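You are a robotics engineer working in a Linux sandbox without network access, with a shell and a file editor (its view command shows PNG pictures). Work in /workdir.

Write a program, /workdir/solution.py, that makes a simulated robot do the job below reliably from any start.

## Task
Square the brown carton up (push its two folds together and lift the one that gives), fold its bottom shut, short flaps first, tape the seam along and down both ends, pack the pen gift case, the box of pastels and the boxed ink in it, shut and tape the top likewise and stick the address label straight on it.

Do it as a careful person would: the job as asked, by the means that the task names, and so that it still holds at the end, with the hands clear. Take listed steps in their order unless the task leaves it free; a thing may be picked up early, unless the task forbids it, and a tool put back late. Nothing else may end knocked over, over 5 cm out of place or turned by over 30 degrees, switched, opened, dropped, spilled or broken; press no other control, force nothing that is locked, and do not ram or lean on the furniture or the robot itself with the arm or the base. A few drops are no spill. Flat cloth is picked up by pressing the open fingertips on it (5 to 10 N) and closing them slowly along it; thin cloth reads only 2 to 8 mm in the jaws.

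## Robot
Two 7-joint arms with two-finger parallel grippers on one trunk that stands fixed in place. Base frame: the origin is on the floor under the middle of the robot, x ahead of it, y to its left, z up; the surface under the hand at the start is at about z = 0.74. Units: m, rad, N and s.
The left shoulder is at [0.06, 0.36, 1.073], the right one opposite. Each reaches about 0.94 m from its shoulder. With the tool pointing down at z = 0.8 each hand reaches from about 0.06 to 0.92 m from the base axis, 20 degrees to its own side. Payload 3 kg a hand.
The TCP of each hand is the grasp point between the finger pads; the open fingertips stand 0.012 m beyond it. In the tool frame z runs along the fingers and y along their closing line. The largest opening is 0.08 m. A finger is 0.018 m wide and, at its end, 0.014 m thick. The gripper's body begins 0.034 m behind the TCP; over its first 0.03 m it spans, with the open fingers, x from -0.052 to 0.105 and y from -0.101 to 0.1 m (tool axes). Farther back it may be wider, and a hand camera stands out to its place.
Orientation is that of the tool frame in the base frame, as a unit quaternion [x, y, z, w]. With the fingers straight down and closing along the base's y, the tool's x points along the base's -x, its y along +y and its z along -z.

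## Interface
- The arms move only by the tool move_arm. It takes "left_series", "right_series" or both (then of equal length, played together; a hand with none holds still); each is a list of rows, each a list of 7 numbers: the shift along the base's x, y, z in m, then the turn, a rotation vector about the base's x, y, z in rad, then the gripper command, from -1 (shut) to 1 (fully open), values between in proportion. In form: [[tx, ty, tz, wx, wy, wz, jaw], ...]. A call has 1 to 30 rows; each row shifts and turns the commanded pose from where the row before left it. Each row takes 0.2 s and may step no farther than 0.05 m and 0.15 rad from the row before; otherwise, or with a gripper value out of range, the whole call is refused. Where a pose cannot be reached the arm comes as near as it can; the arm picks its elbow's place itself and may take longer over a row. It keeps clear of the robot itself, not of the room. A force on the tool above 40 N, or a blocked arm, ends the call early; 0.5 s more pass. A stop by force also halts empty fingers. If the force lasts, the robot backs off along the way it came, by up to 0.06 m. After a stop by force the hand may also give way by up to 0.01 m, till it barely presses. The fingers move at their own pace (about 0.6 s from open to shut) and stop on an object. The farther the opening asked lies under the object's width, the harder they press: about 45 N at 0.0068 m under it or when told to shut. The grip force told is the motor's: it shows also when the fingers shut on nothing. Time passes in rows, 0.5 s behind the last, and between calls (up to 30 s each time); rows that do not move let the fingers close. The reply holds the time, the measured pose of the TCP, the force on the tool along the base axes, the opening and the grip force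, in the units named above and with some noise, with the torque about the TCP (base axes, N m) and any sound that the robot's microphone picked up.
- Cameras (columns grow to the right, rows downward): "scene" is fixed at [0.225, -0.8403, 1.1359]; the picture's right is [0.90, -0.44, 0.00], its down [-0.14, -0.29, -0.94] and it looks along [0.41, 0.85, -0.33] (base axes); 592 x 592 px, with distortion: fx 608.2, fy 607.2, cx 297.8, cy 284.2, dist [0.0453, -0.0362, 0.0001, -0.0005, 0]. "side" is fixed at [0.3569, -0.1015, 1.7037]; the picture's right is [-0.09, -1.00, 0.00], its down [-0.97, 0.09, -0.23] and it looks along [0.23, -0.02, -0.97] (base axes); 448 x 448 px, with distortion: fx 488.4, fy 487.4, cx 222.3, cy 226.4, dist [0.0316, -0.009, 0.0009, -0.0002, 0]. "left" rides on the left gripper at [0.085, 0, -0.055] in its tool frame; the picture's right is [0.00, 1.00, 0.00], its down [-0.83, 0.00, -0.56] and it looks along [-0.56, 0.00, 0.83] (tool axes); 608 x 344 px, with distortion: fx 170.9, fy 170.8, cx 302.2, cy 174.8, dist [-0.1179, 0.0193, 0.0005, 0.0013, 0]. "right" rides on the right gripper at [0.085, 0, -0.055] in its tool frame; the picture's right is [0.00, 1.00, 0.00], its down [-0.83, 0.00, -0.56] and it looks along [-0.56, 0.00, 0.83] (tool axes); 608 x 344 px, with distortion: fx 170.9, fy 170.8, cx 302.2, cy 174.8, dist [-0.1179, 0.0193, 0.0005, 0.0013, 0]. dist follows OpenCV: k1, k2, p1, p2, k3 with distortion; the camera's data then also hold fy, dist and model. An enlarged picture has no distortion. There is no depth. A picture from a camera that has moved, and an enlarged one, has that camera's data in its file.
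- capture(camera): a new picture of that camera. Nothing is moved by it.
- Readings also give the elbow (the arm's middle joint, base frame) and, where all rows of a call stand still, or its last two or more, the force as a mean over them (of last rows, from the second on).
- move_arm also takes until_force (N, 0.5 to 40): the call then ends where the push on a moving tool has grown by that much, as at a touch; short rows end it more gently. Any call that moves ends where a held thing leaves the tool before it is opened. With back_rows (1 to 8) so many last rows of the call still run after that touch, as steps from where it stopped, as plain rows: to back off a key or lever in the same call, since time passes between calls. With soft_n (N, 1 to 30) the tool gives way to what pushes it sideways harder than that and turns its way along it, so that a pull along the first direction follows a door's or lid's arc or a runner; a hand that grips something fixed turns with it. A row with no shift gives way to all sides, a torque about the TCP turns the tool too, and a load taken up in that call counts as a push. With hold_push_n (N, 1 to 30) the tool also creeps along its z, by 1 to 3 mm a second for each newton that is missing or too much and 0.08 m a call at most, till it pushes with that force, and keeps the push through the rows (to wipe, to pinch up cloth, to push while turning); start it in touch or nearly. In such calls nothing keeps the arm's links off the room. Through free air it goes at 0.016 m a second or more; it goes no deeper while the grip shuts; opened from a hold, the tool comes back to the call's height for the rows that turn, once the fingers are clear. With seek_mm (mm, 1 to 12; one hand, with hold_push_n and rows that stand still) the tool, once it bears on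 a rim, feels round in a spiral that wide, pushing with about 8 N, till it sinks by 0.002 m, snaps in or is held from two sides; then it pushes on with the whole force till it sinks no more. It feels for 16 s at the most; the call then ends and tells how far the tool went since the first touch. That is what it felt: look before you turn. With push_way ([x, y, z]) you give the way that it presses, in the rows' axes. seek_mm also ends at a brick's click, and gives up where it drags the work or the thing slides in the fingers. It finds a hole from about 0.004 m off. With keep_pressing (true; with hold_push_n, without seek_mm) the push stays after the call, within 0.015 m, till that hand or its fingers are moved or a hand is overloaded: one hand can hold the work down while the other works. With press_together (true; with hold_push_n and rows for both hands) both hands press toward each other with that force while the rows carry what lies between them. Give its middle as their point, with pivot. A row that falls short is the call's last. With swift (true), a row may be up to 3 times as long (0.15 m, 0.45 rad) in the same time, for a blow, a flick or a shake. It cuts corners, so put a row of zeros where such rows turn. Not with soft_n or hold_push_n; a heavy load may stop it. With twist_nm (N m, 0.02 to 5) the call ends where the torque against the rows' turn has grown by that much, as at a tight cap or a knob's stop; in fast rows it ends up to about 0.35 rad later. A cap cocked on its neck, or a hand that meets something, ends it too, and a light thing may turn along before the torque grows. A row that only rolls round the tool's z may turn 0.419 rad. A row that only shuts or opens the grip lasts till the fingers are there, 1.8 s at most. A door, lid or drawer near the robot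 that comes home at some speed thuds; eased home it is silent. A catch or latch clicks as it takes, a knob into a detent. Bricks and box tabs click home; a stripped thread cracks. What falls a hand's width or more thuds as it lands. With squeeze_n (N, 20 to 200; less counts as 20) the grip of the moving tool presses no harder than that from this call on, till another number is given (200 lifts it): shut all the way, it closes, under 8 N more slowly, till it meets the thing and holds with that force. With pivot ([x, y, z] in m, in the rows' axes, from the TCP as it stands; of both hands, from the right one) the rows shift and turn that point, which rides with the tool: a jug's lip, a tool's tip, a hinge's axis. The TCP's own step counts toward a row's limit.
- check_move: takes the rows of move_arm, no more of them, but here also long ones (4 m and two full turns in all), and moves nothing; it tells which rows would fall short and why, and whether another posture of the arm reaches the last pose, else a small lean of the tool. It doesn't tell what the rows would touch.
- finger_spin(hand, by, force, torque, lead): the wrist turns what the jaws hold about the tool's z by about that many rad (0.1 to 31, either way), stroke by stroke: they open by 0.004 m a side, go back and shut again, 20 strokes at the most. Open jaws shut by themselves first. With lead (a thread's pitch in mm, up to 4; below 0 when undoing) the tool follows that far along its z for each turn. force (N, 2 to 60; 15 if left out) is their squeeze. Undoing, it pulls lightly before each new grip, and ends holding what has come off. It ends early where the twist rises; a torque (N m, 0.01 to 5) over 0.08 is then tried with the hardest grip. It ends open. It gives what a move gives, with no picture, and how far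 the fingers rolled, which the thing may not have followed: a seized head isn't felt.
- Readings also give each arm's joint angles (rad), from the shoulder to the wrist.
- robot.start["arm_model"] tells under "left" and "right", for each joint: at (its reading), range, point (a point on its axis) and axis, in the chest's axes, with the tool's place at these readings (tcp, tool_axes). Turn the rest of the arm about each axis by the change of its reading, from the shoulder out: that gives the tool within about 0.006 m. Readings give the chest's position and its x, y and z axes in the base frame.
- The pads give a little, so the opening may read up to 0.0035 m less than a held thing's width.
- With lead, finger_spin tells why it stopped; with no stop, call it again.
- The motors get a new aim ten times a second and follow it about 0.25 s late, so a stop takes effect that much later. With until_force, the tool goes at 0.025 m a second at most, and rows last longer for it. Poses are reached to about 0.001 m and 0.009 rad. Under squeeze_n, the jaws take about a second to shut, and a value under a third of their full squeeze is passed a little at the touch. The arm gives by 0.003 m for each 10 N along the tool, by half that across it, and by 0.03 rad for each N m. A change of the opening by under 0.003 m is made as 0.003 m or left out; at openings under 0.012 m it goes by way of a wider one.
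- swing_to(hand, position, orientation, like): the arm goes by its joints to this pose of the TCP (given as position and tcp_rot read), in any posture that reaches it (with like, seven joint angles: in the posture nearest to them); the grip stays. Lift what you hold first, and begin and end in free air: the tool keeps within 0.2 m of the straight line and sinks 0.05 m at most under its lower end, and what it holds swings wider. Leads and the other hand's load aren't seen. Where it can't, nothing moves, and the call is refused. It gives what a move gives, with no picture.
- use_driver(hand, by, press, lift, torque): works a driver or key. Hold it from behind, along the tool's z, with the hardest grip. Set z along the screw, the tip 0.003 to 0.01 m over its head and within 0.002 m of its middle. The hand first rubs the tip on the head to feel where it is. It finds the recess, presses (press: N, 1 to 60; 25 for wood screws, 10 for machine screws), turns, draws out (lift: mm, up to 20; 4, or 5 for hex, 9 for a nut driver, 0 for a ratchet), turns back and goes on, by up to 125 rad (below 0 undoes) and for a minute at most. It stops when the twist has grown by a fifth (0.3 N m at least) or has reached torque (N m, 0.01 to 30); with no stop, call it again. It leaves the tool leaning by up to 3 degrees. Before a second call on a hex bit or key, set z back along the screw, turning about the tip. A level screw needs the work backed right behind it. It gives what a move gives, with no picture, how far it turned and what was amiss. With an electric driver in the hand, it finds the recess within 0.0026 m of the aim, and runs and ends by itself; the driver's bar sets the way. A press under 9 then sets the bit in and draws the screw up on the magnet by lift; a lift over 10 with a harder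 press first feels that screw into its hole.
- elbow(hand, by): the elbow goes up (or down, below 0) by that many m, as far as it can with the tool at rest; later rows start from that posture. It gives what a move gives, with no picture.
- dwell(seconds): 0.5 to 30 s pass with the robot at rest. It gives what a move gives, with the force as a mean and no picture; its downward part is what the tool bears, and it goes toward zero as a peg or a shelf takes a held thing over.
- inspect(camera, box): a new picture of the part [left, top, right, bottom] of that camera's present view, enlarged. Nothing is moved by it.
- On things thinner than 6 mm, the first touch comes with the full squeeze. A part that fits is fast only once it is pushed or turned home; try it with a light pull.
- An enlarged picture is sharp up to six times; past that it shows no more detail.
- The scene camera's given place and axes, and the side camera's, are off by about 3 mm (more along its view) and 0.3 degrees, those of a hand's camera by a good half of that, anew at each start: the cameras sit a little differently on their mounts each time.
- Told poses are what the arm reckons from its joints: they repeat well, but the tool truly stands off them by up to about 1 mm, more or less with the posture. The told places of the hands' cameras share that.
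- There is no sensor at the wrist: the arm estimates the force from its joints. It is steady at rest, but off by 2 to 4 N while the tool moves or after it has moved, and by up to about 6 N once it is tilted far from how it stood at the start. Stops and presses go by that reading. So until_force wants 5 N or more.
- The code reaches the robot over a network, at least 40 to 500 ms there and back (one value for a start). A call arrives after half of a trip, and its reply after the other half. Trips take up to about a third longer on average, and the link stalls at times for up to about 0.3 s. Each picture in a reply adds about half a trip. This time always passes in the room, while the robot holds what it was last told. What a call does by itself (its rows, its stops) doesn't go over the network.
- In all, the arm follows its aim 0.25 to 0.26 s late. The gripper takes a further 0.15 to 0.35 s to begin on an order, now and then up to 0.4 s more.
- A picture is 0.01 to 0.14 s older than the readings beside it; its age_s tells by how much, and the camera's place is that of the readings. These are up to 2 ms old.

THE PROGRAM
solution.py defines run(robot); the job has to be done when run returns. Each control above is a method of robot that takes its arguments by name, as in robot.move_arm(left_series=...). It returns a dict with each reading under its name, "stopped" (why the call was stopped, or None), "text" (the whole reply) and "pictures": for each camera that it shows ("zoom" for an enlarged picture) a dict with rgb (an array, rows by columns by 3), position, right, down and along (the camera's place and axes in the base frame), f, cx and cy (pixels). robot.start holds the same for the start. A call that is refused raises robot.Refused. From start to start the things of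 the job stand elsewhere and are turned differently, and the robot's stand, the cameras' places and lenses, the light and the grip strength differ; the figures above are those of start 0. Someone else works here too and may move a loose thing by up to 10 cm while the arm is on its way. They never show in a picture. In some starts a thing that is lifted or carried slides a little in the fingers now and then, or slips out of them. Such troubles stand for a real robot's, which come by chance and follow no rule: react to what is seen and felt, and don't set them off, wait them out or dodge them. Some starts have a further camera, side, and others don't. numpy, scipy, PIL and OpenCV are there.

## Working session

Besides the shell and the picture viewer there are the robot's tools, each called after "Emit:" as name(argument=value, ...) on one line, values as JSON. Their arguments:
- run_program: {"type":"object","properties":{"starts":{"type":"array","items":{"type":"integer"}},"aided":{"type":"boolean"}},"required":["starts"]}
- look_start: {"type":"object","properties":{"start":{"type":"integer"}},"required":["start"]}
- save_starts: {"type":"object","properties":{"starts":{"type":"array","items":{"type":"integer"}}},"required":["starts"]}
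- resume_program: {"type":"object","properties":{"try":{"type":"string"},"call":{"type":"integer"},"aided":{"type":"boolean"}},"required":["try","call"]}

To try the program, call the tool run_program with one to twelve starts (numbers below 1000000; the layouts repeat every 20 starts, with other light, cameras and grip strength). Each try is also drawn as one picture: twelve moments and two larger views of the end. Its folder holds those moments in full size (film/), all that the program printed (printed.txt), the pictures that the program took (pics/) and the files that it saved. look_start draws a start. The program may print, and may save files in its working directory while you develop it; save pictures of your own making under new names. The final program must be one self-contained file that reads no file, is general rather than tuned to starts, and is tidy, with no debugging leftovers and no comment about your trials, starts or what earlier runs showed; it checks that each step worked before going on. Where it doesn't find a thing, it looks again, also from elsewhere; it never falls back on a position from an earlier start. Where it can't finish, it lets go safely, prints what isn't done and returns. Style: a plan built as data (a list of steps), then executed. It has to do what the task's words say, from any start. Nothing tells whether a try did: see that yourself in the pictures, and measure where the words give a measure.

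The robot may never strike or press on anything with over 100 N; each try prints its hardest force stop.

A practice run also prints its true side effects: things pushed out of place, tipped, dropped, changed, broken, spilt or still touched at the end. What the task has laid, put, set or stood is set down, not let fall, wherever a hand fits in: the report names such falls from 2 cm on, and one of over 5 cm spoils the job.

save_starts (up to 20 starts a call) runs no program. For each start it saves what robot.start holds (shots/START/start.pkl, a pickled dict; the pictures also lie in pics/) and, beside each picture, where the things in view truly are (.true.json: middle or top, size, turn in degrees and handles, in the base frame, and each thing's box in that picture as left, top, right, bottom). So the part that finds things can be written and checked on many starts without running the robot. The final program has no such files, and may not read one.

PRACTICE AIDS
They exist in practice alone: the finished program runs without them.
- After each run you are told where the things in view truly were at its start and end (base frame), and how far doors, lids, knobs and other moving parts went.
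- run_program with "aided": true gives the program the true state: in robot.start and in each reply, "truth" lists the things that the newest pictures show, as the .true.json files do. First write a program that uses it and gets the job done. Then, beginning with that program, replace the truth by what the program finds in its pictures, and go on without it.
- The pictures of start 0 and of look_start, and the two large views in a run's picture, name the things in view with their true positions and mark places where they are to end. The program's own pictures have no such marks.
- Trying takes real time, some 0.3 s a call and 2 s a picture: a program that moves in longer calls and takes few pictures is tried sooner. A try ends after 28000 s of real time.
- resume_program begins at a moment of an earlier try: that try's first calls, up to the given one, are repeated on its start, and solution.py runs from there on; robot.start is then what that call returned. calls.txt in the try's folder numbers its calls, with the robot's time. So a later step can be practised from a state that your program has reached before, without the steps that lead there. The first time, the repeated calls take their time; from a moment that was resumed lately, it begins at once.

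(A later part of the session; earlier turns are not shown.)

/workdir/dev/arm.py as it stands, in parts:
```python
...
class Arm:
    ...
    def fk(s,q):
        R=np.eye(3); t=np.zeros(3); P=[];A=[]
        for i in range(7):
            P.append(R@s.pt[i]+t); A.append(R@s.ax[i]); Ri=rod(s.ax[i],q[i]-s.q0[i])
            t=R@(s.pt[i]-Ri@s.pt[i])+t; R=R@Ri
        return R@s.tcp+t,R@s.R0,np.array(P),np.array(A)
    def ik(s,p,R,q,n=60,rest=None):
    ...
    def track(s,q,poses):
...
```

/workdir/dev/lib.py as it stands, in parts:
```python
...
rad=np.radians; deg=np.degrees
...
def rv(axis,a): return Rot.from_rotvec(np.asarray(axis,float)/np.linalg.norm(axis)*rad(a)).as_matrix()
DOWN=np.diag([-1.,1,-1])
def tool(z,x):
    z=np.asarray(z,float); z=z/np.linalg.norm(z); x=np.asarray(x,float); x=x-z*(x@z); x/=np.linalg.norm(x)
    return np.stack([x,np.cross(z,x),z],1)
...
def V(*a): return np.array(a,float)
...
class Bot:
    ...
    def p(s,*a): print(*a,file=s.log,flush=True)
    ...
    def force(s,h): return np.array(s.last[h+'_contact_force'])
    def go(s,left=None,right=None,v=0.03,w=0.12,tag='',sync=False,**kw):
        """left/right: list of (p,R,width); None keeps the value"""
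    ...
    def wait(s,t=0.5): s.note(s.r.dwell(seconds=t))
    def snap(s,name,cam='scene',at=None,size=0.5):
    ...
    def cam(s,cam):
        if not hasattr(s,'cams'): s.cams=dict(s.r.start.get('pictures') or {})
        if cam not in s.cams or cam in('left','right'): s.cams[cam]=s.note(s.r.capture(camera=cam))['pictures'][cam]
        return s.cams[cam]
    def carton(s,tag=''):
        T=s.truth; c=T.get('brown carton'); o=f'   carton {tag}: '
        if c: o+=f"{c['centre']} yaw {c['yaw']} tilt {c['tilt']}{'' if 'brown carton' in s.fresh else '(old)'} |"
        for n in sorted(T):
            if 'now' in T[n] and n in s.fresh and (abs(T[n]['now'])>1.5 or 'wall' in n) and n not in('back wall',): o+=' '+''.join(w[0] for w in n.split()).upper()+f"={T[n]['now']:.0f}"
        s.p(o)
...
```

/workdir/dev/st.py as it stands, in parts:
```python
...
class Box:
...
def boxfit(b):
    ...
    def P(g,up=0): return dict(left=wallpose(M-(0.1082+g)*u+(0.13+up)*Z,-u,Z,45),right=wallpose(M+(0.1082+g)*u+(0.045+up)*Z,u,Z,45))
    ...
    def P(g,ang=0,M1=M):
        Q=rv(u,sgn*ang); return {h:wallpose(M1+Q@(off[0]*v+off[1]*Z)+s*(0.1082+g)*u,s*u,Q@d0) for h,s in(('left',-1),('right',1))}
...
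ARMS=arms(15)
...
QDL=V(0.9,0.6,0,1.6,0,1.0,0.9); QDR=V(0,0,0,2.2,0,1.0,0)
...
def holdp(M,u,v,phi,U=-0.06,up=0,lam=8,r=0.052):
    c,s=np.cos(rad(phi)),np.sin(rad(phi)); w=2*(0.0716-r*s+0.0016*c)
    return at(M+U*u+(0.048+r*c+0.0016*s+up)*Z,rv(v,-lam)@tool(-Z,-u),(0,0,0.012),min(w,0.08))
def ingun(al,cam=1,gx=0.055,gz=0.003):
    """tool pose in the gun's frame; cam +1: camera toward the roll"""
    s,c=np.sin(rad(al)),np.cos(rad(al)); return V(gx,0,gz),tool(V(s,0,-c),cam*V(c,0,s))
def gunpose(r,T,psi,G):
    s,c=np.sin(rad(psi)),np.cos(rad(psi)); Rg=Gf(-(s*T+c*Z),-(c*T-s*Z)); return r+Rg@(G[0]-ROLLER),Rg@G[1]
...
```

```bash
cd /workdir; cat > tmp/k2.py <<'E'
import sys; sys.path.insert(0,'/workdir/dev')
from st import *
A=ARMS['right']; np.set_printoptions(precision=2)
way=[(-.12,-.05,-35),(-.108,.012,-15),(0,.012,0),(.108,.012,25),(.12,0,60),(.12,-.05,62)]
def show(x,y,top,be,al,seed,cam=1,gx=0.055):
    T=V(np.cos(rad(be)),np.sin(rad(be)),0); G=ingun(al,cam,gx)
    ps=[gunpose(V(x,y,top)+s*T+z*Z,T,psi,G) for s,z,psi in way]
    q,e,m=A.ik(*ps[0],seed); print(x,y,top,be,al)
    for (q,e,m) in A.track(q,ps): P=A.fk(q)[2]; print('  ',q,f'{e:.3f} {m:.2f} elbow',P[3],'wrist',P[5])
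show(.5,-.3,.84,110,28,[-.5,0,0,2.3,1.4,1.2,-1.3])
show(.5,-.3,.84,135,28,[-.5,0,0,2.3,1.4,1.2,-1.3])
show(.5,-.3,.84,110,0,[-.5,0,0,2.3,1.4,1.2,-1.3])
show(.5,-.2,.84,225,28,[0,.5,0,1.8,0,2.5,-1])
print(A.lim.T)
E
python tmp/k2.py
```

```text
0.5 -0.3 0.84 110 28
   [-0.55  0.29 -0.03  2.32  1.66  1.07 -1.89] 0.000 0.72 elbow [ 0.2  -0.45  1.35] wrist [ 0.42 -0.6   1.06]
   [-0.44 -0.12  0.05  2.54  1.76  0.77 -2.03] 0.000 0.50 elbow [ 0.1  -0.38  1.4 ] wrist [ 0.39 -0.5   1.16]
   [-0.16 -0.4   0.24  2.74  2.32  0.42 -2.42] 0.000 0.30 elbow [ 0.01 -0.33  1.4 ] wrist [ 0.35 -0.33  1.19]
   [-0.57 -1.18  1.51  2.73  2.46  0.27 -1.69] 0.000 0.23 elbow [-0.14 -0.13  1.2 ] wrist [ 0.24 -0.1   1.09]
   [-0.69 -1.28  2.03  2.45  2.11 -0.29 -1.43] 0.000 0.28 elbow [-0.13 -0.1   1.13] wrist [ 0.19 -0.01  0.93]
   [-0.75 -1.38  2.16  2.38  2.13 -0.32 -1.35] 0.000 0.25 elbow [-0.13 -0.09  1.09] wrist [ 0.19 -0.02  0.87]
0.5 -0.3 0.84 135 28
   [-0.47  0.55  0.02  1.91  1.33  1.24 -1.74] 0.000 1.13 elbow [ 0.27 -0.47  1.3 ] wrist [ 0.55 -0.6   1.06]
   [-0.41  0.13  0.04  2.23  1.4   1.05 -1.96] 0.000 0.80 elbow [ 0.18 -0.41  1.38] wrist [ 0.48 -0.52  1.16]
   [-0.2  -0.31  0.1   2.69  1.7   0.79 -2.25] 0.000 0.34 elbow [ 0.04 -0.35  1.4 ] wrist [ 0.36 -0.39  1.18]
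   [ 0.13 -0.76  0.51  2.98  2.59  0.36 -2.81] 0.000 0.05 elbow [-0.11 -0.34  1.35] wrist [ 0.22 -0.23  1.17]
   [ 0.03 -1.58  2.1   2.91  2.8   0.18 -1.83] 0.000 0.00 elbow [-0.26 -0.3   1.03] wrist [ 0.09 -0.14  0.95]
   [ 0.06 -1.7   2.36  2.81  2.79  0.13 -1.57] 0.000 0.03 elbow [-0.25 -0.32  0.97] wrist [ 0.09 -0.16  0.87]
0.5 -0.3 0.84 110 0
   [-0.64  0.37  0.02  2.44  2.15  1.38 -2.26] 0.000 0.60 elbow [ 0.22 -0.47  1.34] wrist [ 0.38 -0.59  1.  ]
   [-0.56 -0.02  0.07  2.65  2.23  1.24 -2.48] 0.000 0.39 elbow [ 0.13 -0.4   1.39] wrist [ 0.36 -0.52  1.1 ]
   [-0.   -0.33 -0.11  2.91  2.62  1.06 -2.9 ] 0.000 0.13 elbow [ 0.04 -0.37  1.4 ] wrist [ 0.31 -0.39  1.12]
   [ 0.52 -0.43  0.02  3.02  2.86  1.02 -3.65] 0.160 0.00 elbow [ 0.01 -0.39  1.39] wrist [ 0.24 -0.25  1.11]
   [-0.27 -1.73  2.07  2.59  2.86  0.22 -1.86] 0.110 0.00 elbow [-0.22 -0.21  0.98] wrist [ 0.14 -0.06  0.9 ]
   [-0.18 -1.73  2.23  2.52  2.86  0.12 -1.68] 0.151 0.00 elbow [-0.23 -0.24  0.97] wrist [ 0.1  -0.07  0.84]
0.5 -0.2 0.84 225 28
   [ 0.    1.4   0.81  0.6   0.12  2.01 -1.4 ] 0.045 0.33 elbow [ 0.38 -0.3   1.07] wrist [ 0.76 -0.19  1.03]
   [ 0.04  0.85  0.28  1.12  0.65  1.88 -1.91] 0.000 0.64 elbow [ 0.35 -0.32  1.22] wrist [ 0.72 -0.22  1.16]
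   [-0.04  0.32  0.13  1.88  0.72  1.74 -2.45] 0.000 1.10 elbow [ 0.24 -0.36  1.35] wrist [ 0.6  -0.32  1.19]
   [-0.23 -0.07 -0.03  2.4   0.67  1.76 -3.11] 0.000 0.54 elbow [ 0.12 -0.38  1.39] wrist [ 0.44 -0.46  1.19]
   [-0.85  0.05  0.25  2.57  0.61  1.75 -3.65] 0.086 0.00 elbow [ 0.14 -0.42  1.38] wrist [ 0.36 -0.56  1.09]
   [-2.15  1.22  1.28  2.6  -0.24  1.42 -3.13] 0.000 0.00 elbow [-0.04 -0.66  1.16] wrist [ 0.31 -0.6   0.99]
[[-2.86 -1.73 -2.86  0.1  -2.86 -0.58 -3.65]
 [ 2.86  1.73  2.86  3.04  2.86  3.12  2.08]]
```

```bash
cd /workdir; cat > tmp/ks.py <<'E'
import sys; sys.path.insert(0,'/workdir/dev')
from st import *
from multiprocessing import Pool
A=ARMS['right']
def ev(a):
    x,y,top,be,al,p1=a; T=V(np.cos(rad(be)),np.sin(rad(be)),0); G=ingun(al,-1)
    way=[(-.12,-.05,p1),(-.108,.012,p1),(0,.012,5),(.108,.012,25),(.12,0,60),(.12,-.05,62),(.125,-.055,45)]
    ps=[gunpose(V(x,y,top)+s*T+z*Z,T,psi,G) for s,z,psi in way]
    q,e,m=A.ik(*ps[2],[0,.3,0.1,1.9,.8,1.7,.5]); o=A.track(q,ps[1::-1])[::-1]+A.track(q,ps[2:])
    if o[0][1]>2e-3 or o[1][1]>2e-3: return -1
    if max(r[1] for r in o)>2e-3: return -2
    return min(min(r[2] for r in o),min(r[0][5] for r in o),min(r[0][3]-0.45 for r in o))
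if __name__=='__main__':
    with Pool(2) as p:
        for al,p1 in((0,-10),(20,-10),(20,-35)):
          print('y=-.1 | -.2 | -.3 ; x=.40 .47 .54 .61')
          for be in(165,180,195,210,225,240,255):
            cs=[(x,y,top,be,al,p1) for y in(-.1,-.2,-.3) for x in(.40,.47,.54,.61) for top in(.909,.839)]
            r=p.map(ev,cs); print(al,p1,be,' '.join(f'{min(r[i],r[i+1]):5.2f}'+(' |' if i%8==6 else '') for i in range(0,24,2)),flush=True)
E
time python tmp/ks.py
```

```text
y=-.1 | -.2 | -.3 ; x=.40 .47 .54 .61
0 -10 165 -2.00 -2.00 -2.00  0.14 | -2.00 -2.00 -2.00  0.01 | -2.00 -2.00 -2.00  0.01 |
0 -10 180 -2.00 -2.00 -2.00  0.14 | -2.00 -2.00 -2.00  0.14 | -2.00 -2.00  0.09  0.26 |
0 -10 195 -2.00 -2.00  0.11  0.20 | -2.00  0.04  0.21  0.29 |  0.12  0.24  0.39  0.06 |
0 -10 210  0.01  0.19  0.40 -1.00 |  0.15  0.33  0.52 -1.00 |  0.37  0.53  0.58 -1.00 |
0 -10 225  0.28  0.49 -1.00 -1.00 |  0.42  0.62  0.23 -1.00 |  0.62  0.75  0.31 -1.00 |
0 -10 240  0.57  0.48 -1.00 -1.00 |  0.69  0.72 -1.00 -1.00 |  0.70  0.63 -0.00 -1.00 |
0 -10 255  0.74  0.18 -1.00 -1.00 |  0.68  0.60 -1.00 -1.00 |  0.63  0.53 -1.00 -1.00 |
y=-.1 | -.2 | -.3 ; x=.40 .47 .54 .61
20 -10 165 -2.00 -2.00 -2.00  0.01 | -2.00 -2.00 -2.00 -2.00 | -2.00 -2.00 -2.00 -2.00 |
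20 -10 180 -2.00 -2.00 -2.00  0.03 | -2.00 -2.00 -2.00 -2.00 | -2.00 -2.00 -2.00  0.04 |
20 -10 195 -2.00 -2.00 -2.00  0.09 | -2.00 -2.00  0.00  0.18 |  0.00  0.08  0.20  0.05 |
20 -10 210 -2.00 -2.00  0.18 -1.00 |  0.01  0.15  0.32 -1.00 |  0.25  0.38  0.53 -1.00 |
20 -10 225  0.11  0.30 -1.00 -1.00 |  0.29  0.46  0.31 -1.00 |  0.50  0.68  0.42 -1.00 |
20 -10 240  0.42  0.54 -1.00 -1.00 |  0.56  0.78 -1.00 -1.00 |  0.74  0.88  0.27 -1.00 |
20 -10 255  0.72  0.34 -1.00 -1.00 |  0.82  0.72 -1.00 -1.00 |  0.86  0.78  0.26 -1.00 |
y=-.1 | -.2 | -.3 ; x=.40 .47 .54 .61
20 -35 165 -2.00 -2.00 -2.00  0.01 | -2.00 -2.00 -2.00 -2.00 | -2.00 -2.00 -2.00 -1.00 |
20 -35 180 -2.00 -2.00 -2.00 -1.00 | -2.00 -2.00 -2.00 -1.00 | -2.00 -2.00 -2.00 -1.00 |
20 -35 195 -2.00 -2.00 -1.00 -1.00 | -2.00 -2.00 -1.00 -1.00 |  0.00  0.08 -1.00 -1.00 |
20 -35 210 -2.00 -2.00 -1.00 -1.00 |  0.01  0.15 -1.00 -1.00 |  0.25  0.38 -1.00 -1.00 |
20 -35 225  0.11 -1.00 -1.00 -1.00 |  0.29 -1.00 -1.00 -1.00 |  0.50  0.26 -1.00 -1.00 |
20 -35 240  0.19 -1.00 -1.00 -1.00 |  0.56 -1.00 -1.00 -1.00 |  0.74  0.29 -1.00 -1.00 |
20 -35 255 -1.00 -1.00 -1.00 -1.00 |  0.69 -1.00 -1.00 -1.00 |  0.86  0.49 -1.00 -1.00 |
real	0m15.090s
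user	0m27.090s
sys	0m0.116s
```

```bash
cd /workdir; cat > solution.py <<'E'
import sys; sys.path.insert(0,'/workdir/dev')
from st import *
@guard
def run(b):
    M=V(0.459,-0.32,0.859); u=V(0.01,-1,0); G=ingun(30); T=-u; top=M[2]+0.0496
    P=lambda a,z,psi:gunpose(V(M[0],M[1],top)+a*T+z*Z,T,psi,G)
    L=(None,); ps=-8
    b.go(right=[P(-0.16,0.0,ps),P(-0.135,-0.055,ps)],left=L,v=0.015)
    for k,a in enumerate((-0.1245,-0.1232,-0.122,-0.120,-0.118)):
        b.go(right=P(a,-0.055+k*0.01,ps),left=L,v=0.002,tag=f'in {a}'); b.go(right=P(a,-0.045+k*0.01,ps),left=L,v=0.002,tag='up'); b.go(right=[(None,)]*3,left=[L]*3,tag='still')
        b.snap('up',at=M+0.11*u+0.02*Z,size=0.2)
    b.carton()
E
```

```text
(no output)
```

Emit:
resume_program(try="045_start15", call=118, aided=true)

```text
start 15: the program ran to its end; ended at 335 s after 22 calls; force stops 0; side effects: parcel back bottom is still touched; parcel front bottom is still touched; parcel gun is still touched; picture: runs/052_start15/film.png
truly, at the start (base frame, m): brown carton middle [0.477, -0.254, 0.742], turned -92.0 degrees; pen gift case middle [0.391, 0.054, 0.753], turned -81.0 degrees; brown carton inside top [0.435, -0.253, 0.813], turned -92.0 degrees; box of pastels middle [0.493, 0.088, 0.752], turned -50.0 degrees; boxed ink middle [0.499, -0.033, 0.766], turned 167.0 degrees; address label middle [0.676, 0.021, 0.815], turned -76.0 degrees; brown carton back top flap middle [0.555, -0.398, 0.751], turned to 0.0 degrees (shut 90.0, open 0.0); brown carton right top flap middle [0.55, -0.432, 0.744], turned to -0.0 degrees (shut 90.0, open 0.0); brown carton back wall middle [0.471, -0.394, 0.751], turned to 178.0 degrees (shut 90.0, open 0.0); brown carton right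 wall middle [0.47, -0.429, 0.744], turned to 2.0 degrees (shut 90.0, open 0.0); blue tape gun middle [0.609, -0.6, 0.769], turned 2.0 degrees; label feeder middle [0.702, 0.027, 0.777], turned -76.0 degrees; brown carton back bottom flap middle [0.388, -0.391, 0.751], turned to 0.0 degrees (shut 90.0, open 0.0); brown carton right bottom flap middle [0.39, -0.426, 0.744], turned to -0.0 degrees (shut 90.0, open 0.0); brown carton front top flap middle [0.561, -0.258, 0.742], turned to 0.0 degrees (shut 90.0, open 0.0); carton leaflet middle [0.791, -0.285, 0.873], turned -90.0 degrees
truly, at the end (base frame, m): brown carton middle [0.388, -0.32, 0.859], turned -90.0 degrees; pen gift case middle [0.391, 0.054, 0.753], turned -81.0 degrees; brown carton inside top [0.46, -0.319, 0.901], turned -90.0 degrees; box of pastels middle [0.493, 0.088, 0.752], turned -50.0 degrees; boxed ink middle [0.498, -0.029, 0.766], turned 168.0 degrees; address label middle [0.676, 0.021, 0.815], turned -76.0 degrees; brown carton left bottom flap middle [0.459, -0.249, 0.902], turned to 91.5 degrees (shut 90.0, open 0.0); brown carton front bottom flap middle [0.423, -0.32, 0.907], turned to 90.4 degrees (shut 90.0, open 0.0); blue tape gun middle [0.462, -0.511, 1.03], turned 94.0 degrees; brown carton back bottom flap middle [0.496, -0.321, 0.907], turned to 90.4 degrees (shut 90.0, open 0.0); brown carton left wall middle [0.459, -0.214, 0.859], turned to 89.0 degrees (shut 90.0, open 0.0); brown carton back wall middle [0.531, -0.321, 0.859], turned to 91.0 degrees (shut 90.0, open 0.0); brown carton right bottom flap middle [0.461, -0.392, 0.902], turned to 92.1 degrees (shut 90.0, open 0.0); brown carton left top flap middle [0.459, -0.214, 0.779], turned to 0.0 degrees (shut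 90.0, open 0.0); brown carton back top flap middle [0.53, -0.321, 0.775], turned to 2.2 degrees (shut 90.0, open 0.0); brown carton front top flap middle [0.388, -0.32, 0.775], turned to -0.4 degrees (shut 90.0, open 0.0)
truly, parts that move: brown carton back top flap turns from 90 (shut) to 0 (open) degrees: 0 at the start, 0 to 2.2 on the way, 2.2 at the end; brown carton right top flap turns from 90 (shut) to 0 (open) degrees: -0 at the start, -0 to -0 on the way, -0 at the end; brown carton back wall turns from 90 (shut) to 0 (open) degrees: 178 at the start, 91 to 178 on the way, 91 at the end; brown carton right wall turns from 90 (shut) to 0 (open) degrees: 2 at the start, 2 to 2 on the way, 2 at the end; brown carton back bottom flap turns from 90 (shut) to 0 (open) degrees: 0 at the start, 0 to 90.4 on the way, 90.4 at the end; brown carton right bottom flap turns from 90 (shut) to 0 (open) degrees: -0 at the start, -0 to 92.1 on the way, 92.1 at the end; brown carton front top flap turns from 90 (shut) to 0 (open) degrees: 0 at the start, -0.4 to 0.3 on the way, -0.4 at the end; brown carton left bottom flap turns from 90 (shut) to 0 (open) degrees: 91.5 at the start, 91.5 to 91.5 on the way, 91.5 at the end
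```

```bash
cd /workdir; dev/see 5 0.5 | sed 's/|L[^|]*//'
```

```text
/workdir/runs/052_start15
[308]  |R 458,-517,1025 e0,0,-1 0d F0,2,-5 o22.1/42
[310] in -0.1245 |R 458,-505,1025 e0,1,0 0d F0,0,-5 o22.1/41
[312] up |R 458,-505,1035 e0,1,-1 0d F-1,1,-6 o22.1/41
[313] still |R 458,-506,1035 e0,0,-1 0d F-1,1,-6 o22.1/42
[315] in -0.1232 |R 459,-504,1036 e1,0,0 0d F-1,1,-6 o22.1/42
[317] up |R 458,-505,1046 e1,0,0 0d F0,1,-6 o22.1/42
[319] still |R 458,-505,1045 e0,0,0 0d F0,1,-6 o22.1/42
[320] in -0.122 |R 458,-503,1046 e0,0,0 0d F0,0,-7 o22.1/42
[322] up |R 458,-503,1056 e0,0,0 0d F0,3,-6 o22.1/42
[324] still |R 458,-503,1055 e0,1,0 0d F0,3,-6 o22.1/42
[326] in -0.12 |R 459,-502,1055 e1,0,0 0d F0,3,-6 o22.1/42
[328] up |R 458,-501,1065 e0,0,0 0d F1,2,-7 o22.1/42
[329] still |R 459,-502,1065 e1,0,0 0d F0,2,-7 o22.1/42
[331] in -0.118 |R 458,-500,1066 e0,0,0 0d F0,2,-7 o22.1/42
[333] up |R 458,-499,1075 e1,0,0 0d F0,2,-6 o22.1/42
[335] still |R 458,-499,1075 e1,0,0 0d F0,2,-6 o22.1/42
   carton : [0.388, -0.32, 0.859] yaw -90.0 tilt 90 | BBF=90 BTF=2 FBF=90 LBF=92 LW=89 RBF=92
```

View /workdir/tmp/v.png

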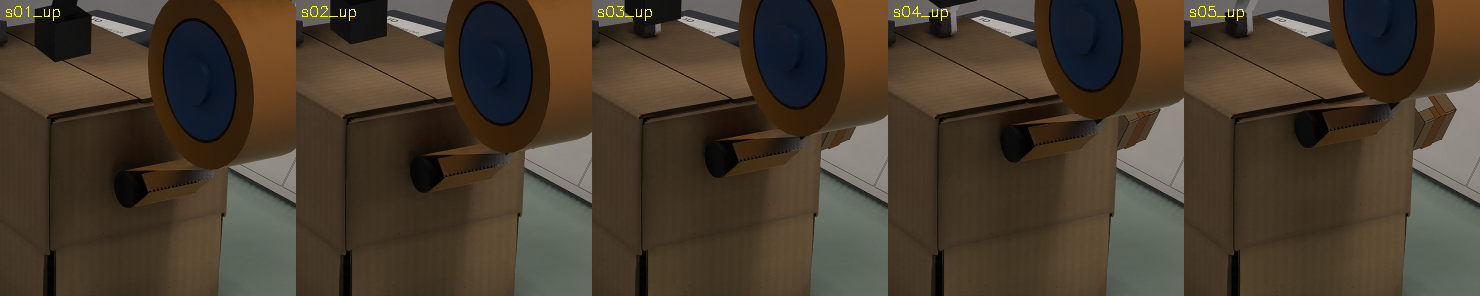

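```bash
cd /workdir; cat > solution.py <<'E'
import sys; sys.path.insert(0,'/workdir/dev')
from st import *
@guard
def run(b):
    M=V(0.459,-0.32,0.859); u=V(0.01,-1,0); G=ingun(30); T=-u; top=M[2]+0.0496
    P=lambda a,z,psi:gunpose(V(M[0],M[1],top)+a*T+z*Z,T,psi,G)
    L=(None,)
    b.go(right=[P(-0.16,0.0,-8),P(-0.135,-0.055,-8)],left=L,v=0.015)
    for ps,a in((-8,-0.116),(-8,-0.112),(-20,-0.116),(-30,-0.118),(-38,-0.119)):
        b.go(right=P(-0.132,-0.055,ps),left=L,v=0.01); f=b.force('right')
        r=b.go(right=P(a,-0.055,ps),left=L,v=0.002,tag=f'in {ps} {a}'); b.wait(0.5); r=b.go(right=P(a,-0.025,ps),left=L,v=0.003,tag='up')
        b.snap('up',at=M+0.11*u+0.02*Z,size=0.2); b.go(right=P(-0.132,-0.025,ps),left=L,v=0.004)
        if 'rip' in str(r.get('heard')): break
    b.carton()
E
```

```text
(no output)
```

Emit:
resume_program(try="045_start15", call=118, aided=true)

```text
start 15: the program ran to its end; ended at 331 s after 14 calls; force stops 0; side effects: parcel back bottom is still touched; parcel front bottom is still touched; parcel gun is still touched; picture: runs/053_start15/film.png
truly, at the start (base frame, m): brown carton middle [0.477, -0.254, 0.742], turned -92.0 degrees; pen gift case middle [0.391, 0.054, 0.753], turned -81.0 degrees; brown carton inside top [0.435, -0.253, 0.813], turned -92.0 degrees; box of pastels middle [0.493, 0.088, 0.752], turned -50.0 degrees; boxed ink middle [0.499, -0.033, 0.766], turned 167.0 degrees; address label middle [0.676, 0.021, 0.815], turned -76.0 degrees; brown carton back top flap middle [0.555, -0.398, 0.751], turned to 0.0 degrees (shut 90.0, open 0.0); brown carton right top flap middle [0.55, -0.432, 0.744], turned to -0.0 degrees (shut 90.0, open 0.0); brown carton back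 wall middle [0.471, -0.394, 0.751], turned to 178.0 degrees (shut 90.0, open 0.0); brown carton right wall middle [0.47, -0.429, 0.744], turned to 2.0 degrees (shut 90.0, open 0.0); blue tape gun middle [0.609, -0.6, 0.769], turned 2.0 degrees; label feeder middle [0.702, 0.027, 0.777], turned -76.0 degrees; brown carton back bottom flap middle [0.388, -0.391, 0.751], turned to 0.0 degrees (shut 90.0, open 0.0); brown carton right bottom flap middle [0.39, -0.426, 0.744], turned to -0.0 degrees (shut 90.0, open 0.0); brown carton front top flap middle [0.561, -0.258, 0.742], turned to 0.0 degrees (shut 90.0, open 0.0); carton leaflet middle [0.791, -0.285, 0.873], turned -90.0 degrees
truly, at the end (base frame, m): brown carton middle [0.388, -0.32, 0.859], turned -89.0 degrees; pen gift case middle [0.391, 0.054, 0.753], turned -81.0 degrees; brown carton inside top [0.46, -0.319, 0.901], turned -89.0 degrees; box of pastels middle [0.493, 0.088, 0.752], turned -50.0 degrees; boxed ink middle [0.498, -0.029, 0.766], turned 168.0 degrees; address label middle [0.676, 0.021, 0.815], turned -76.0 degrees; brown carton left bottom flap middle [0.459, -0.249, 0.902], turned to 91.5 degrees (shut 90.0, open 0.0); brown carton front bottom flap middle [0.423, -0.32, 0.907], turned to 90.4 degrees (shut 90.0, open 0.0); blue tape gun middle [0.462, -0.525, 1.01], turned 93.0 degrees; brown carton back bottom flap middle [0.496, -0.321, 0.907], turned to 90.4 degrees (shut 90.0, open 0.0); brown carton left wall middle [0.459, -0.214, 0.859], turned to 89.0 degrees (shut 90.0, open 0.0); brown carton back wall middle [0.531, -0.321, 0.859], turned to 91.0 degrees (shut 90.0, open 0.0); brown carton right bottom flap middle [0.461, -0.392, 0.902], turned to 92.1 degrees (shut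 90.0, open 0.0); brown carton left top flap middle [0.459, -0.214, 0.779], turned to 0.0 degrees (shut 90.0, open 0.0); brown carton back top flap middle [0.53, -0.321, 0.775], turned to 2.2 degrees (shut 90.0, open 0.0); brown carton front top flap middle [0.388, -0.32, 0.775], turned to -0.4 degrees (shut 90.0, open 0.0)
truly, parts that move: brown carton back top flap turns from 90 (shut) to 0 (open) degrees: 0 at the start, 0 to 2.2 on the way, 2.2 at the end; brown carton right top flap turns from 90 (shut) to 0 (open) degrees: -0 at the start, -0 to -0 on the way, -0 at the end; brown carton back wall turns from 90 (shut) to 0 (open) degrees: 178 at the start, 91 to 178 on the way, 91 at the end; brown carton right wall turns from 90 (shut) to 0 (open) degrees: 2 at the start, 2 to 89 on the way, 89 at the end; brown carton back bottom flap turns from 90 (shut) to 0 (open) degrees: 0 at the start, 0 to 90.4 on the way, 90.4 at the end; brown carton right bottom flap turns from 90 (shut) to 0 (open) degrees: -0 at the start, -0 to 92.1 on the way, 92.1 at the end; brown carton front top flap turns from 90 (shut) to 0 (open) degrees: 0 at the start, -0.4 to 0.1 on the way, -0.4 at the end; brown carton left bottom flap turns from 90 (shut) to 0 (open) degrees: 91.5 at the start, 91.5 to 91.5 on the way, 91.5 at the end
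```

```bash
cd /workdir; dev/see 5 0.5 | sed 's/|L[^|]*//'
```

```text
/workdir/runs/053_start15
[308]  |R 458,-517,1025 e0,0,-1 0d F0,2,-5 o22.1/42
[309]  |R 458,-513,1026 e0,0,0 0d F0,1,-6 o22.1/41
[312] in -8 -0.116 |R 458,-498,1025 e1,-1,0 0d F0,-1,-5 o22.1/42
[316] up |R 458,-498,1055 e0,0,-1 1d F0,-1,-6 o22.1/42
[319]  |R 458,-513,1055 e0,0,0 0d F1,2,-6 o22.1/42
[320]  |R 458,-513,1025 e0,0,-1 0d F-1,2,-6 o22.1/42
[323] in -8 -0.112 |R 458,-495,1026 e0,-2,0 1d F1,-2,-5 o22.1/42
[328] up |R 458,-495,1055 e0,-1,0 2d F-1,-3,-7 o22.1/42 heard:rip
[330]  |R 458,-514,1055 e0,0,-1 0d F-1,2,-6 o22.1/42
   carton : [0.388, -0.32, 0.859] yaw -89.0 tilt 90 | BBF=90 BTF=2 FBF=90 LBF=92 LW=89 RBF=92
```

View /workdir/tmp/v.png

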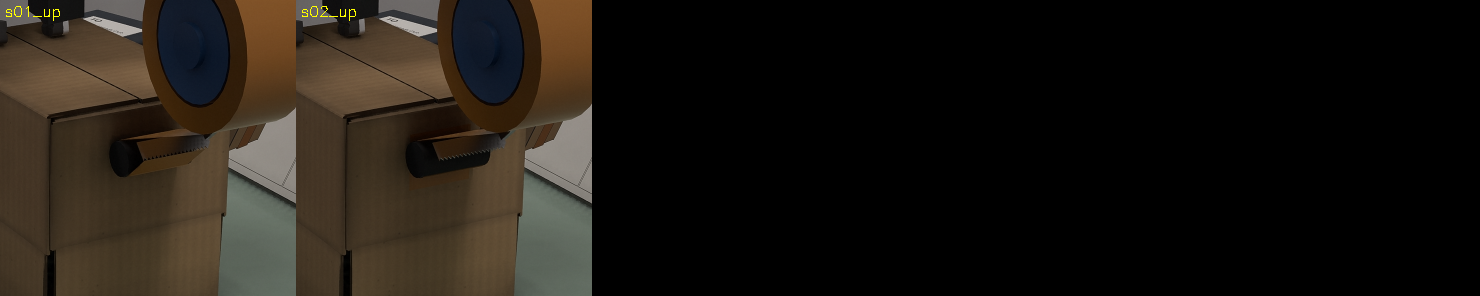

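```bash
cd /workdir; cat > solution.py <<'E'
import sys; sys.path.insert(0,'/workdir/dev')
from st import *
@guard
def run(b):
    M=V(0.459,-0.32,0.859); u=V(0.01,-1,0); G=ingun(30); T=-u; top=M[2]+0.0496
    P=lambda a,z,psi:gunpose(V(M[0],M[1],top)+a*T+z*Z,T,psi,G)
    L=(None,); ps=-15
    b.go(right=[P(-0.16,0.0,ps),P(-0.135,-0.055,ps)],v=0.015,left=L)
    b.go(right=[L]*4,left=[L]*4,squeeze_n=28,tag='soft')
    def rel():
        b.cam('right'); g=b.truth['blue tape gun']; d=V(*g['centre'])-V(*g['handles'][0]); b.p('     lean',round(deg(np.arctan2(-d[1],-d[2]))+10.9,1),V(*g['handles'][0]),'torque',b.last['right_torque'])
    rel()
    for a in(-0.118,-0.114,-0.110,-0.106,-0.102,-0.096,-0.09):
        b.go(right=[P(a,-0.055,ps)]+[L]*4,left=[L]*5,v=0.002,tag=f'in {a}'); rel()
    b.carton(); b.go(right=P(-0.13,-0.055,ps),left=L,v=0.004); rel()
E
```

```text
(no output)
```

Emit:
resume_program(try="045_start15", call=118, aided=true)

```text
start 15: the program ran to its end; ended at 335 s after 20 calls; force stops 0; side effects: parcel back bottom is still touched; parcel front bottom is still touched; parcel gun is still touched; picture: runs/054_start15/film.png
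truly, at the start (base frame, m): brown carton middle [0.477, -0.254, 0.742], turned -92.0 degrees; pen gift case middle [0.391, 0.054, 0.753], turned -81.0 degrees; brown carton inside top [0.435, -0.253, 0.813], turned -92.0 degrees; box of pastels middle [0.493, 0.088, 0.752], turned -50.0 degrees; boxed ink middle [0.499, -0.033, 0.766], turned 167.0 degrees; address label middle [0.676, 0.021, 0.815], turned -76.0 degrees; brown carton back top flap middle [0.555, -0.398, 0.751], turned to 0.0 degrees (shut 90.0, open 0.0); brown carton right top flap middle [0.55, -0.432, 0.744], turned to -0.0 degrees (shut 90.0, open 0.0); brown carton back wall middle [0.471, -0.394, 0.751], turned to 178.0 degrees (shut 90.0, open 0.0); brown carton right wall middle [0.47, -0.429, 0.744], turned to 2.0 degrees (shut 90.0, open 0.0); blue tape gun middle [0.609, -0.6, 0.769], turned 2.0 degrees; label feeder middle [0.702, 0.027, 0.777], turned -76.0 degrees; brown carton back bottom flap middle [0.388, -0.391, 0.751], turned to 0.0 degrees (shut 90.0, open 0.0); brown carton right bottom flap middle [0.39, -0.426, 0.744], turned to -0.0 degrees (shut 90.0, open 0.0); brown carton front top flap middle [0.561, -0.258, 0.742], turned to 0.0 degrees (shut 90.0, open 0.0); carton leaflet middle [0.791, -0.285, 0.873], turned -90.0 degrees
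truly, at the end (base frame, m): brown carton middle [0.388, -0.32, 0.859], turned -89.0 degrees; pen gift case middle [0.391, 0.054, 0.753], turned -81.0 degrees; brown carton inside top [0.46, -0.319, 0.901], turned -89.0 degrees; box of pastels middle [0.493, 0.088, 0.752], turned -50.0 degrees; boxed ink middle [0.498, -0.029, 0.766], turned 168.0 degrees; address label middle [0.676, 0.021, 0.815], turned -76.0 degrees; brown carton left bottom flap middle [0.459, -0.249, 0.902], turned to 91.5 degrees (shut 90.0, open 0.0); brown carton front bottom flap middle [0.423, -0.32, 0.907], turned to 90.4 degrees (shut 90.0, open 0.0); brown carton back bottom flap middle [0.496, -0.321, 0.907], turned to 90.4 degrees (shut 90.0, open 0.0); blue tape gun middle [0.461, -0.537, 0.968], turned 97.0 degrees; brown carton left wall middle [0.459, -0.214, 0.859], turned to 89.0 degrees (shut 90.0, open 0.0); brown carton back wall middle [0.531, -0.321, 0.859], turned to 91.0 degrees (shut 90.0, open 0.0); brown carton right bottom flap middle [0.461, -0.392, 0.902], turned to 92.1 degrees (shut 90.0, open 0.0); brown carton left top flap middle [0.459, -0.214, 0.779], turned to 0.0 degrees (shut 90.0, open 0.0); brown carton front top flap middle [0.388, -0.32, 0.775], turned to -0.4 degrees (shut 90.0, open 0.0); brown carton right wall middle [0.461, -0.427, 0.859], turned to 89.0 degrees (shut 90.0, open 0.0)
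truly, parts that move: brown carton back top flap turns from 90 (shut) to 0 (open) degrees: 0 at the start, 0 to 0 on the way, 0 at the end; brown carton right top flap turns from 90 (shut) to 0 (open) degrees: -0 at the start, -0 to -0 on the way, -0 at the end; brown carton back wall turns from 90 (shut) to 0 (open) degrees: 178 at the start, 91 to 178 on the way, 91 at the end; brown carton right wall turns from 90 (shut) to 0 (open) degrees: 2 at the start, 2 to 89 on the way, 89 at the end; brown carton back bottom flap turns from 90 (shut) to 0 (open) degrees: 0 at the start, 0 to 90.4 on the way, 90.4 at the end; brown carton right bottom flap turns from 90 (shut) to 0 (open) degrees: -0 at the start, -0 to 92.1 on the way, 92.1 at the end; brown carton front top flap turns from 90 (shut) to 0 (open) degrees: 0 at the start, -0.4 to 0.1 on the way, -0.4 at the end; brown carton left bottom flap turns from 90 (shut) to 0 (open) degrees: 91.5 at the start, 91.5 to 91.5 on the way, 91.5 at the end
```

```bash
cd /workdir; dev/see 5 0.5
```

```text
/workdir/runs/054_start15
[308]  |L 460,-260,922 e1,0,0 0d F0,4,19 |R 458,-538,1016 e0,-1,-1 0d F2,1,-5 o22.1/42
[309] soft |L 460,-260,922 e1,0,0 0d F0,4,19 |R 458,-537,1016 e0,0,-1 0d F1,1,-6 o22.1/25
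     lean 6.6 [ 0.463 -0.55   1.064] torque [-0.04, -0.15, -0.02]
[313] in -0.118 |L 460,-260,922 e1,0,0 0d F0,4,20 |R 458,-521,1017 e0,-1,0 0d F0,0,-5 o22.1/25
     lean 6.1 [ 0.463 -0.534  1.065] torque [-0.25, -0.17, -0.16]
[316] in -0.114 |L 460,-260,922 e1,0,0 0d F0,4,20 |R 458,-518,1016 e0,-2,0 1d F0,-2,-6 o22.1/26
     lean 7.3 [ 0.462 -0.53   1.065] torque [-0.73, -0.32, -0.34]
[319] in -0.11 |L 460,-260,922 e1,0,0 0d F0,4,20 |R 458,-514,1017 e0,-2,0 1d F0,-4,-5 o22.2/26
     lean 8.5 [ 0.462 -0.525  1.065] torque [-0.79, -0.36, -0.14]
[322] in -0.106 |L 460,-260,922 e1,0,0 0d F0,4,20 |R 458,-510,1017 e0,-2,0 1d F1,-6,-5 o22.6/28
     lean 10.3 [ 0.462 -0.52   1.065] torque [-0.84, -0.17, -0.1]
[325] in -0.102 |L 460,-260,922 e1,0,0 0d F0,4,19 |R 458,-507,1017 e0,-3,0 1d F1,-5,-5 o22.9/26
     lean 11.5 [ 0.462 -0.515  1.065] torque [-1.05, -0.33, -0.08]
[328] in -0.096 |L 460,-260,922 e1,0,0 0d F0,4,20 |R 458,-501,1017 e0,-3,0 2d F0,-5,-6 o23.6/28
     lean 13.3 [ 0.463 -0.508  1.066] torque [-1.08, -0.48, -0.24]
[331] in -0.09 |L 460,-260,922 e1,0,0 0d F-1,4,20 |R 458,-495,1017 e0,-3,0 1d F0,-5,-6 o24.4/28
     lean 15.1 [ 0.463 -0.5    1.065] torque [-1.07, -0.34, -0.33]
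   carton : [0.388, -0.32, 0.859] yaw -89.0 tilt 90 | BBF=90 FBF=90 LBF=92 LW=89 RBF=92 RW=89
[334]  |L 460,-260,922 e1,0,0 0d F0,4,19 |R 458,-533,1016 e0,-1,-1 0d F1,2,-6 o22.1/26
     lean 6.0 [ 0.463 -0.545  1.062] torque [-0.09, 0.0, -0.18]
```

```bash
cd /workdir; cat >> dev/arm.py <<'E'
def balls(a,q):
    p,R,P,A=a.fk(q); out=[]
    foot=lambda i,x:P[i]+A[i]*((x-P[i])@A[i])
    S=P[1]; E=foot(3,S); W=foot(5,E); J=foot(6,W)
    def seg(u,v,r,n): out.extend([np.r_[u+(v-u)*t,r] for t in np.linspace(0,1,n)])
    seg(S,E,.065,6); seg(E,W,.06,8); seg(W,J,.055,3); seg(J+0.03*-R[:,2],p-0.12*R[:,2],.047,4)
    seg(p-0.07*R[:,2]-0.075*R[:,1],p-0.07*R[:,2]+0.075*R[:,1],.035,5); out.append(np.r_[p+R@[.093,0,-.072],.022]); out.append(np.r_[p,.02])
    return np.array(out)
def gap(b1,b2): return (np.linalg.norm(b1[:,None,:3]-b2[None,:,:3],axis=-1)-b1[:,None,3]-b2[None,:,3]).min()
E
cat > tmp/ks.py <<'E'
import sys; sys.path.insert(0,'/workdir/dev')
from st import *
from arm import balls,gap
from multiprocessing import Pool
A=ARMS['right']; L=ARMS['left']
def ev(a):
    x,y,top,be,al,p1=a; T=V(np.cos(rad(be)),np.sin(rad(be)),0); G=ingun(al,-1,0.06); C=V(x,y,top)
    way=[(-.12,-.05,p1),(-.095,.012,p1),(0,.012,5),(.1,.012,25),(.12,0,60),(.12,-.05,62),(.125,-.06,42)]
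    ps=[gunpose(C+s*T+z*Z,T,psi,G) for s,z,psi in way]
    q,e,m=A.ik(*ps[2],[0,.3,0.1,1.9,.8,1.7,.5]); o=A.track(q,ps[1::-1])[::-1]+A.track(q,ps[2:])
    if max(r[1] for r in o)>2e-3: return -1,0,0
    m=min(min(r[2] for r in o),min(r[0][5] for r in o),min(r[0][3]-0.45 for r in o)); n=-np.cross(Z,T); g=[]
    for ah,idx,sg in((0.04,(0,1),1),(-0.04,(3,4,5,6),-1)):
        R=rv(T,-0*5)@tool(-Z,sg*T); ql,e,_=L.ik(C+ah*T+0.012*Z,R,QDL)
        if e>2e-3: return -2,0,0
        g.append(min(gap(balls(L,ql),balls(A,o[i][0])) for i in idx))
    return m,g[0],g[1]
if __name__=='__main__':
    with Pool(2) as p:
        for al,p1 in((0,-15),):
          print('y=-.15 | -.22 | -.3 ; x=.42 .48 .55  (margin/gapA/gapB cm)')
          for be in(185,195,205,215,225,235):
            cs=[(x,y,top,be,al,p1) for y in(-.15,-.22,-.3) for x in(.42,.48,.55) for top in(.909,.839)]
            r=np.array(p.map(ev,cs)).reshape(9,2,3).min(1); print(be,' '.join(f'{a:4.1f}/{b*100:2.0f}/{c*100:2.0f}'+(' |' if i%3==2 else '') for i,(a,b,c) in enumerate(r)),flush=True)
E
time python tmp/ks.py
```

```text
y=-.15 | -.22 | -.3 ; x=.42 .48 .55  (margin/gapA/gapB cm)
185 -1.0/ 0/ 0 -1.0/ 0/ 0  0.0/ 6/ 4 | -1.0/ 0/ 0 -1.0/ 0/ 0  0.1/ 5/ 4 | -1.0/ 0/ 0  0.1/ 4/ 4 -2.0/ 0/ 0 |
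195 -1.0/ 0/ 0  0.0/ 6/ 4  0.2/ 4/ 4 | -1.0/ 0/ 0  0.1/ 5/ 4  0.3/ 3/ 4 |  0.2/ 2/ 4  0.3/ 2/ 4 -2.0/ 0/ 0 |
205  0.0/ 5/ 4  0.2/ 4/ 4  0.4/ 2/ 4 |  0.2/ 3/ 4  0.3/ 2/ 4  0.5/ 1/ 4 |  0.3/ 0/ 4  0.5/-1/ 4 -2.0/ 0/ 0 |
215  0.2/ 3/ 4  0.4/ 2/ 4 -0.0/-3/ 4 |  0.3/ 1/ 4  0.5/-0/ 4  0.2/-3/ 4 |  0.5/-2/ 4  0.7/-4/ 4 -2.0/ 0/ 0 |
225  0.4/ 0/ 4  0.6/-1/ 4 -1.0/ 0/ 0 |  0.5/-2/ 4  0.7/-4/ 4 -1.0/ 0/ 0 |  0.7/-4/ 4  0.7/-7/ 4 -2.0/ 0/ 0 |
235  0.6/-3/ 4  0.5/-4/ 4 -1.0/ 0/ 0 |  0.7/-5/ 4  0.6/-7/ 4 -1.0/ 0/ 0 |  0.7/-6/ 4  0.7/-9/ 4 -1.0/ 0/ 0 |
real	0m3.107s
user	0m5.217s
sys	0m0.159s
```

```bash
cd /workdir; cat > solution.py <<'E'
import sys; sys.path.insert(0,'/workdir/dev')
from st import *
@guard
def run(b):
    M0=V(0.459,-0.32,0.859); a0=-89.4
    def fr(M,a): u=V(np.cos(rad(a)),np.sin(rad(a)),0); return M,u,np.cross(Z,u)
    b.go(right=(V(.5,-.62,1.05),DOWN),left=(None,))
    M1=V(0.47,-0.24,0.859)
    b.go(left=holdp(*fr(M0,a0),90,up=-0.005),v=0.003,tag='press')
    b.go(left=holdp(*fr(M1,a0),90,up=-0.005),v=0.006,tag='drag'); b.cam('left'); boxfit(b)
    for phi in(75,55): b.go(left=holdp(*fr(M1,a0),phi),v=0.01)
    b.go(left=[holdp(*fr(M1,a0),55,up=0.015),holdp(*fr(M1,a0),55,U=0.03,up=0.015)]); b.cam('left'); b.carton()
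    b.go(left=[holdp(*fr(M1,a0),p,U=0.03) for p in(55,65,75,85)]+[holdp(*fr(M1,a0),90,U=0.03,up=-0.005)],v=0.006,tag='hold'); b.cam('left'); b.carton()
    for a in(-105,-120,-150):
        b.go(left=holdp(*fr(M1+(V(.01,.02,0) if a==-150 else 0),a),90,U=0.03,up=-0.005),v=0.004,w=0.05,tag=f'turn{a}'); b.cam('left'); boxfit(b)
    b.snap('turned',at=M1,size=0.5)
E
```

```text
(no output)
```

Emit:
resume_program(try="036_start15", call=97, aided=true)

```text
start 15: the program ran to its end; ended at 294 s after 18 calls; force stops 0; side effects: parcel back bottom is still touched; parcel front bottom is still touched; picture: runs/055_start15/film.png
truly, at the start (base frame, m): brown carton middle [0.477, -0.254, 0.742], turned -92.0 degrees; pen gift case middle [0.391, 0.054, 0.753], turned -81.0 degrees; brown carton inside top [0.435, -0.253, 0.813], turned -92.0 degrees; box of pastels middle [0.493, 0.088, 0.752], turned -50.0 degrees; boxed ink middle [0.499, -0.033, 0.766], turned 167.0 degrees; address label middle [0.676, 0.021, 0.815], turned -76.0 degrees; brown carton back top flap middle [0.555, -0.398, 0.751], turned to 0.0 degrees (shut 90.0, open 0.0); brown carton right top flap middle [0.55, -0.432, 0.744], turned to -0.0 degrees (shut 90.0, open 0.0); brown carton back wall middle [0.471, -0.394, 0.751], turned to 178.0 degrees (shut 90.0, open 0.0); brown carton right wall middle [0.47, -0.429, 0.744], turned to 2.0 degrees (shut 90.0, open 0.0); blue tape gun middle [0.609, -0.6, 0.769], turned 2.0 degrees; label feeder middle [0.702, 0.027, 0.777], turned -76.0 degrees; brown carton back bottom flap middle [0.388, -0.391, 0.751], turned to 0.0 degrees (shut 90.0, open 0.0); brown carton right bottom flap middle [0.39, -0.426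, 0.744], turned to -0.0 degrees (shut 90.0, open 0.0); brown carton front top flap middle [0.561, -0.258, 0.742], turned to 0.0 degrees (shut 90.0, open 0.0); carton leaflet middle [0.791, -0.285, 0.873], turned -90.0 degrees
truly, at the end (base frame, m): brown carton middle [0.376, -0.217, 0.859], turned -126.0 degrees; pen gift case middle [0.391, 0.054, 0.753], turned -81.0 degrees; brown carton inside top [0.434, -0.259, 0.901], turned -126.0 degrees; box of pastels middle [0.493, 0.088, 0.752], turned -50.0 degrees; boxed ink middle [0.497, -0.028, 0.766], turned 168.0 degrees; address label middle [0.676, 0.021, 0.815], turned -76.0 degrees; brown carton left bottom flap middle [0.473, -0.204, 0.902], turned to 90.8 degrees (shut 90.0, open 0.0); brown carton front bottom flap middle [0.405, -0.238, 0.907], turned to 90.4 degrees (shut 90.0, open 0.0); brown carton back bottom flap middle [0.459, -0.286, 0.907], turned to 90.2 degrees (shut 90.0, open 0.0); brown carton left wall middle [0.495, -0.176, 0.859], turned to 87.2 degrees (shut 90.0, open 0.0); brown carton back wall middle [0.488, -0.307, 0.859], turned to 92.8 degrees (shut 90.0, open 0.0); brown carton right bottom flap middle [0.391, -0.32, 0.902], turned to 91.6 degrees (shut 90.0, open 0.0); brown carton right wall middle [0.368, -0.348, 0.859], turned to 87.2 degrees (shut 90.0, open 0.0); brown carton left top flap middle [0.495, -0.176, 0.779], turned to 0.1 degrees (shut 90.0, open 0.0); brown carton back top flap middle [0.484, -0.304, 0.775], turned to 7.2 degrees (shut 90.0, open 0.0); brown carton front top flap middle [0.376, -0.216, 0.775], turned to -0.3 degrees (shut 90.0, open 0.0)
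truly, parts that move: brown carton back top flap turns from 90 (shut) to 0 (open) degrees: 0 at the start, -3 to 8.3 on the way, 7.2 at the end; brown carton right top flap turns from 90 (shut) to 0 (open) degrees: -0 at the start, -0 to -0 on the way, -0 at the end; brown carton back wall turns from 90 (shut) to 0 (open) degrees: 178 at the start, 45 to 178 on the way, 92.8 at the end; brown carton right wall turns from 90 (shut) to 0 (open) degrees: 2 at the start, 2 to 135 on the way, 87.2 at the end; brown carton back bottom flap turns from 90 (shut) to 0 (open) degrees: 0 at the start, 0 to 90.5 on the way, 90.2 at the end; brown carton right bottom flap turns from 90 (shut) to 0 (open) degrees: -0 at the start, -0 to 160.3 on the way, 91.6 at the end; brown carton front top flap turns from 90 (shut) to 0 (open) degrees: 0 at the start, -6.7 to 4.8 on the way, -0.3 at the end; brown carton left wall turns from 90 (shut) to 0 (open) degrees: 2 at the start, 2 to 135 on the way, 87.2 at the end
```

```bash
cd /workdir; dev/see 5 0.5
```

```text
/workdir/runs/055_start15
[270]  |L 459,-260,922 e0,0,0 0d F0,1,12 |R 529,-522,1048 e29,98,-2 117d F0,2,0
[271] press |L 459,-260,922 e1,-2,6 0d F0,1,20
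[275] drag |L 470,-180,924 e1,-1,8 1d F-4,4,24
   box M[ 0.47  -0.258  0.891] a[ 0.01 -0.89  0.45] b[ 1.    0.01 -0.02] th88.1 3e-06
[277]  |L 469,-178,930 e0,0,-4 0d F-1,2,3
[278]  |L 469,-178,943 e0,0,-7 0d F2,1,-2
[280]  |L 470,-267,958 e0,1,-7 0d F0,2,-1
   carton : [0.386, -0.293, 0.859] yaw -99.0 tilt 90 | BBF=53 FBF=53 LBF=91 LW=89 RBF=92 RW=89
[283] hold |L 472,-268,922 e2,0,6 0d F0,5,18
   carton : [0.387, -0.293, 0.859] yaw -99.0 tilt 90 | BBF=90 BTF=3 FBF=90 LBF=91 LW=88 RBF=92 RW=88
[286] turn-105 |L 463,-270,922 e0,-3,6 1d F1,-3,17
   box M[ 0.451 -0.304  0.859] a[-0.17 -0.99 -0.  ] b[ 0.99 -0.17 -0.  ] th87.2 3e-06
[289] turn-120 |L 456,-268,922 e0,-3,6 1d F0,-3,19
   box M[ 0.445 -0.3    0.859] a[-0.22 -0.98 -0.  ] b[ 0.98 -0.22  0.  ] th87.2 2e-06
[292] turn-150 |L 453,-237,921 e-2,-3,6 1d F-4,-3,20
   box M[ 0.432 -0.262  0.859] a[-0.59 -0.81  0.  ] b[ 0.81 -0.59 -0.  ] th87.3 2e-06
```

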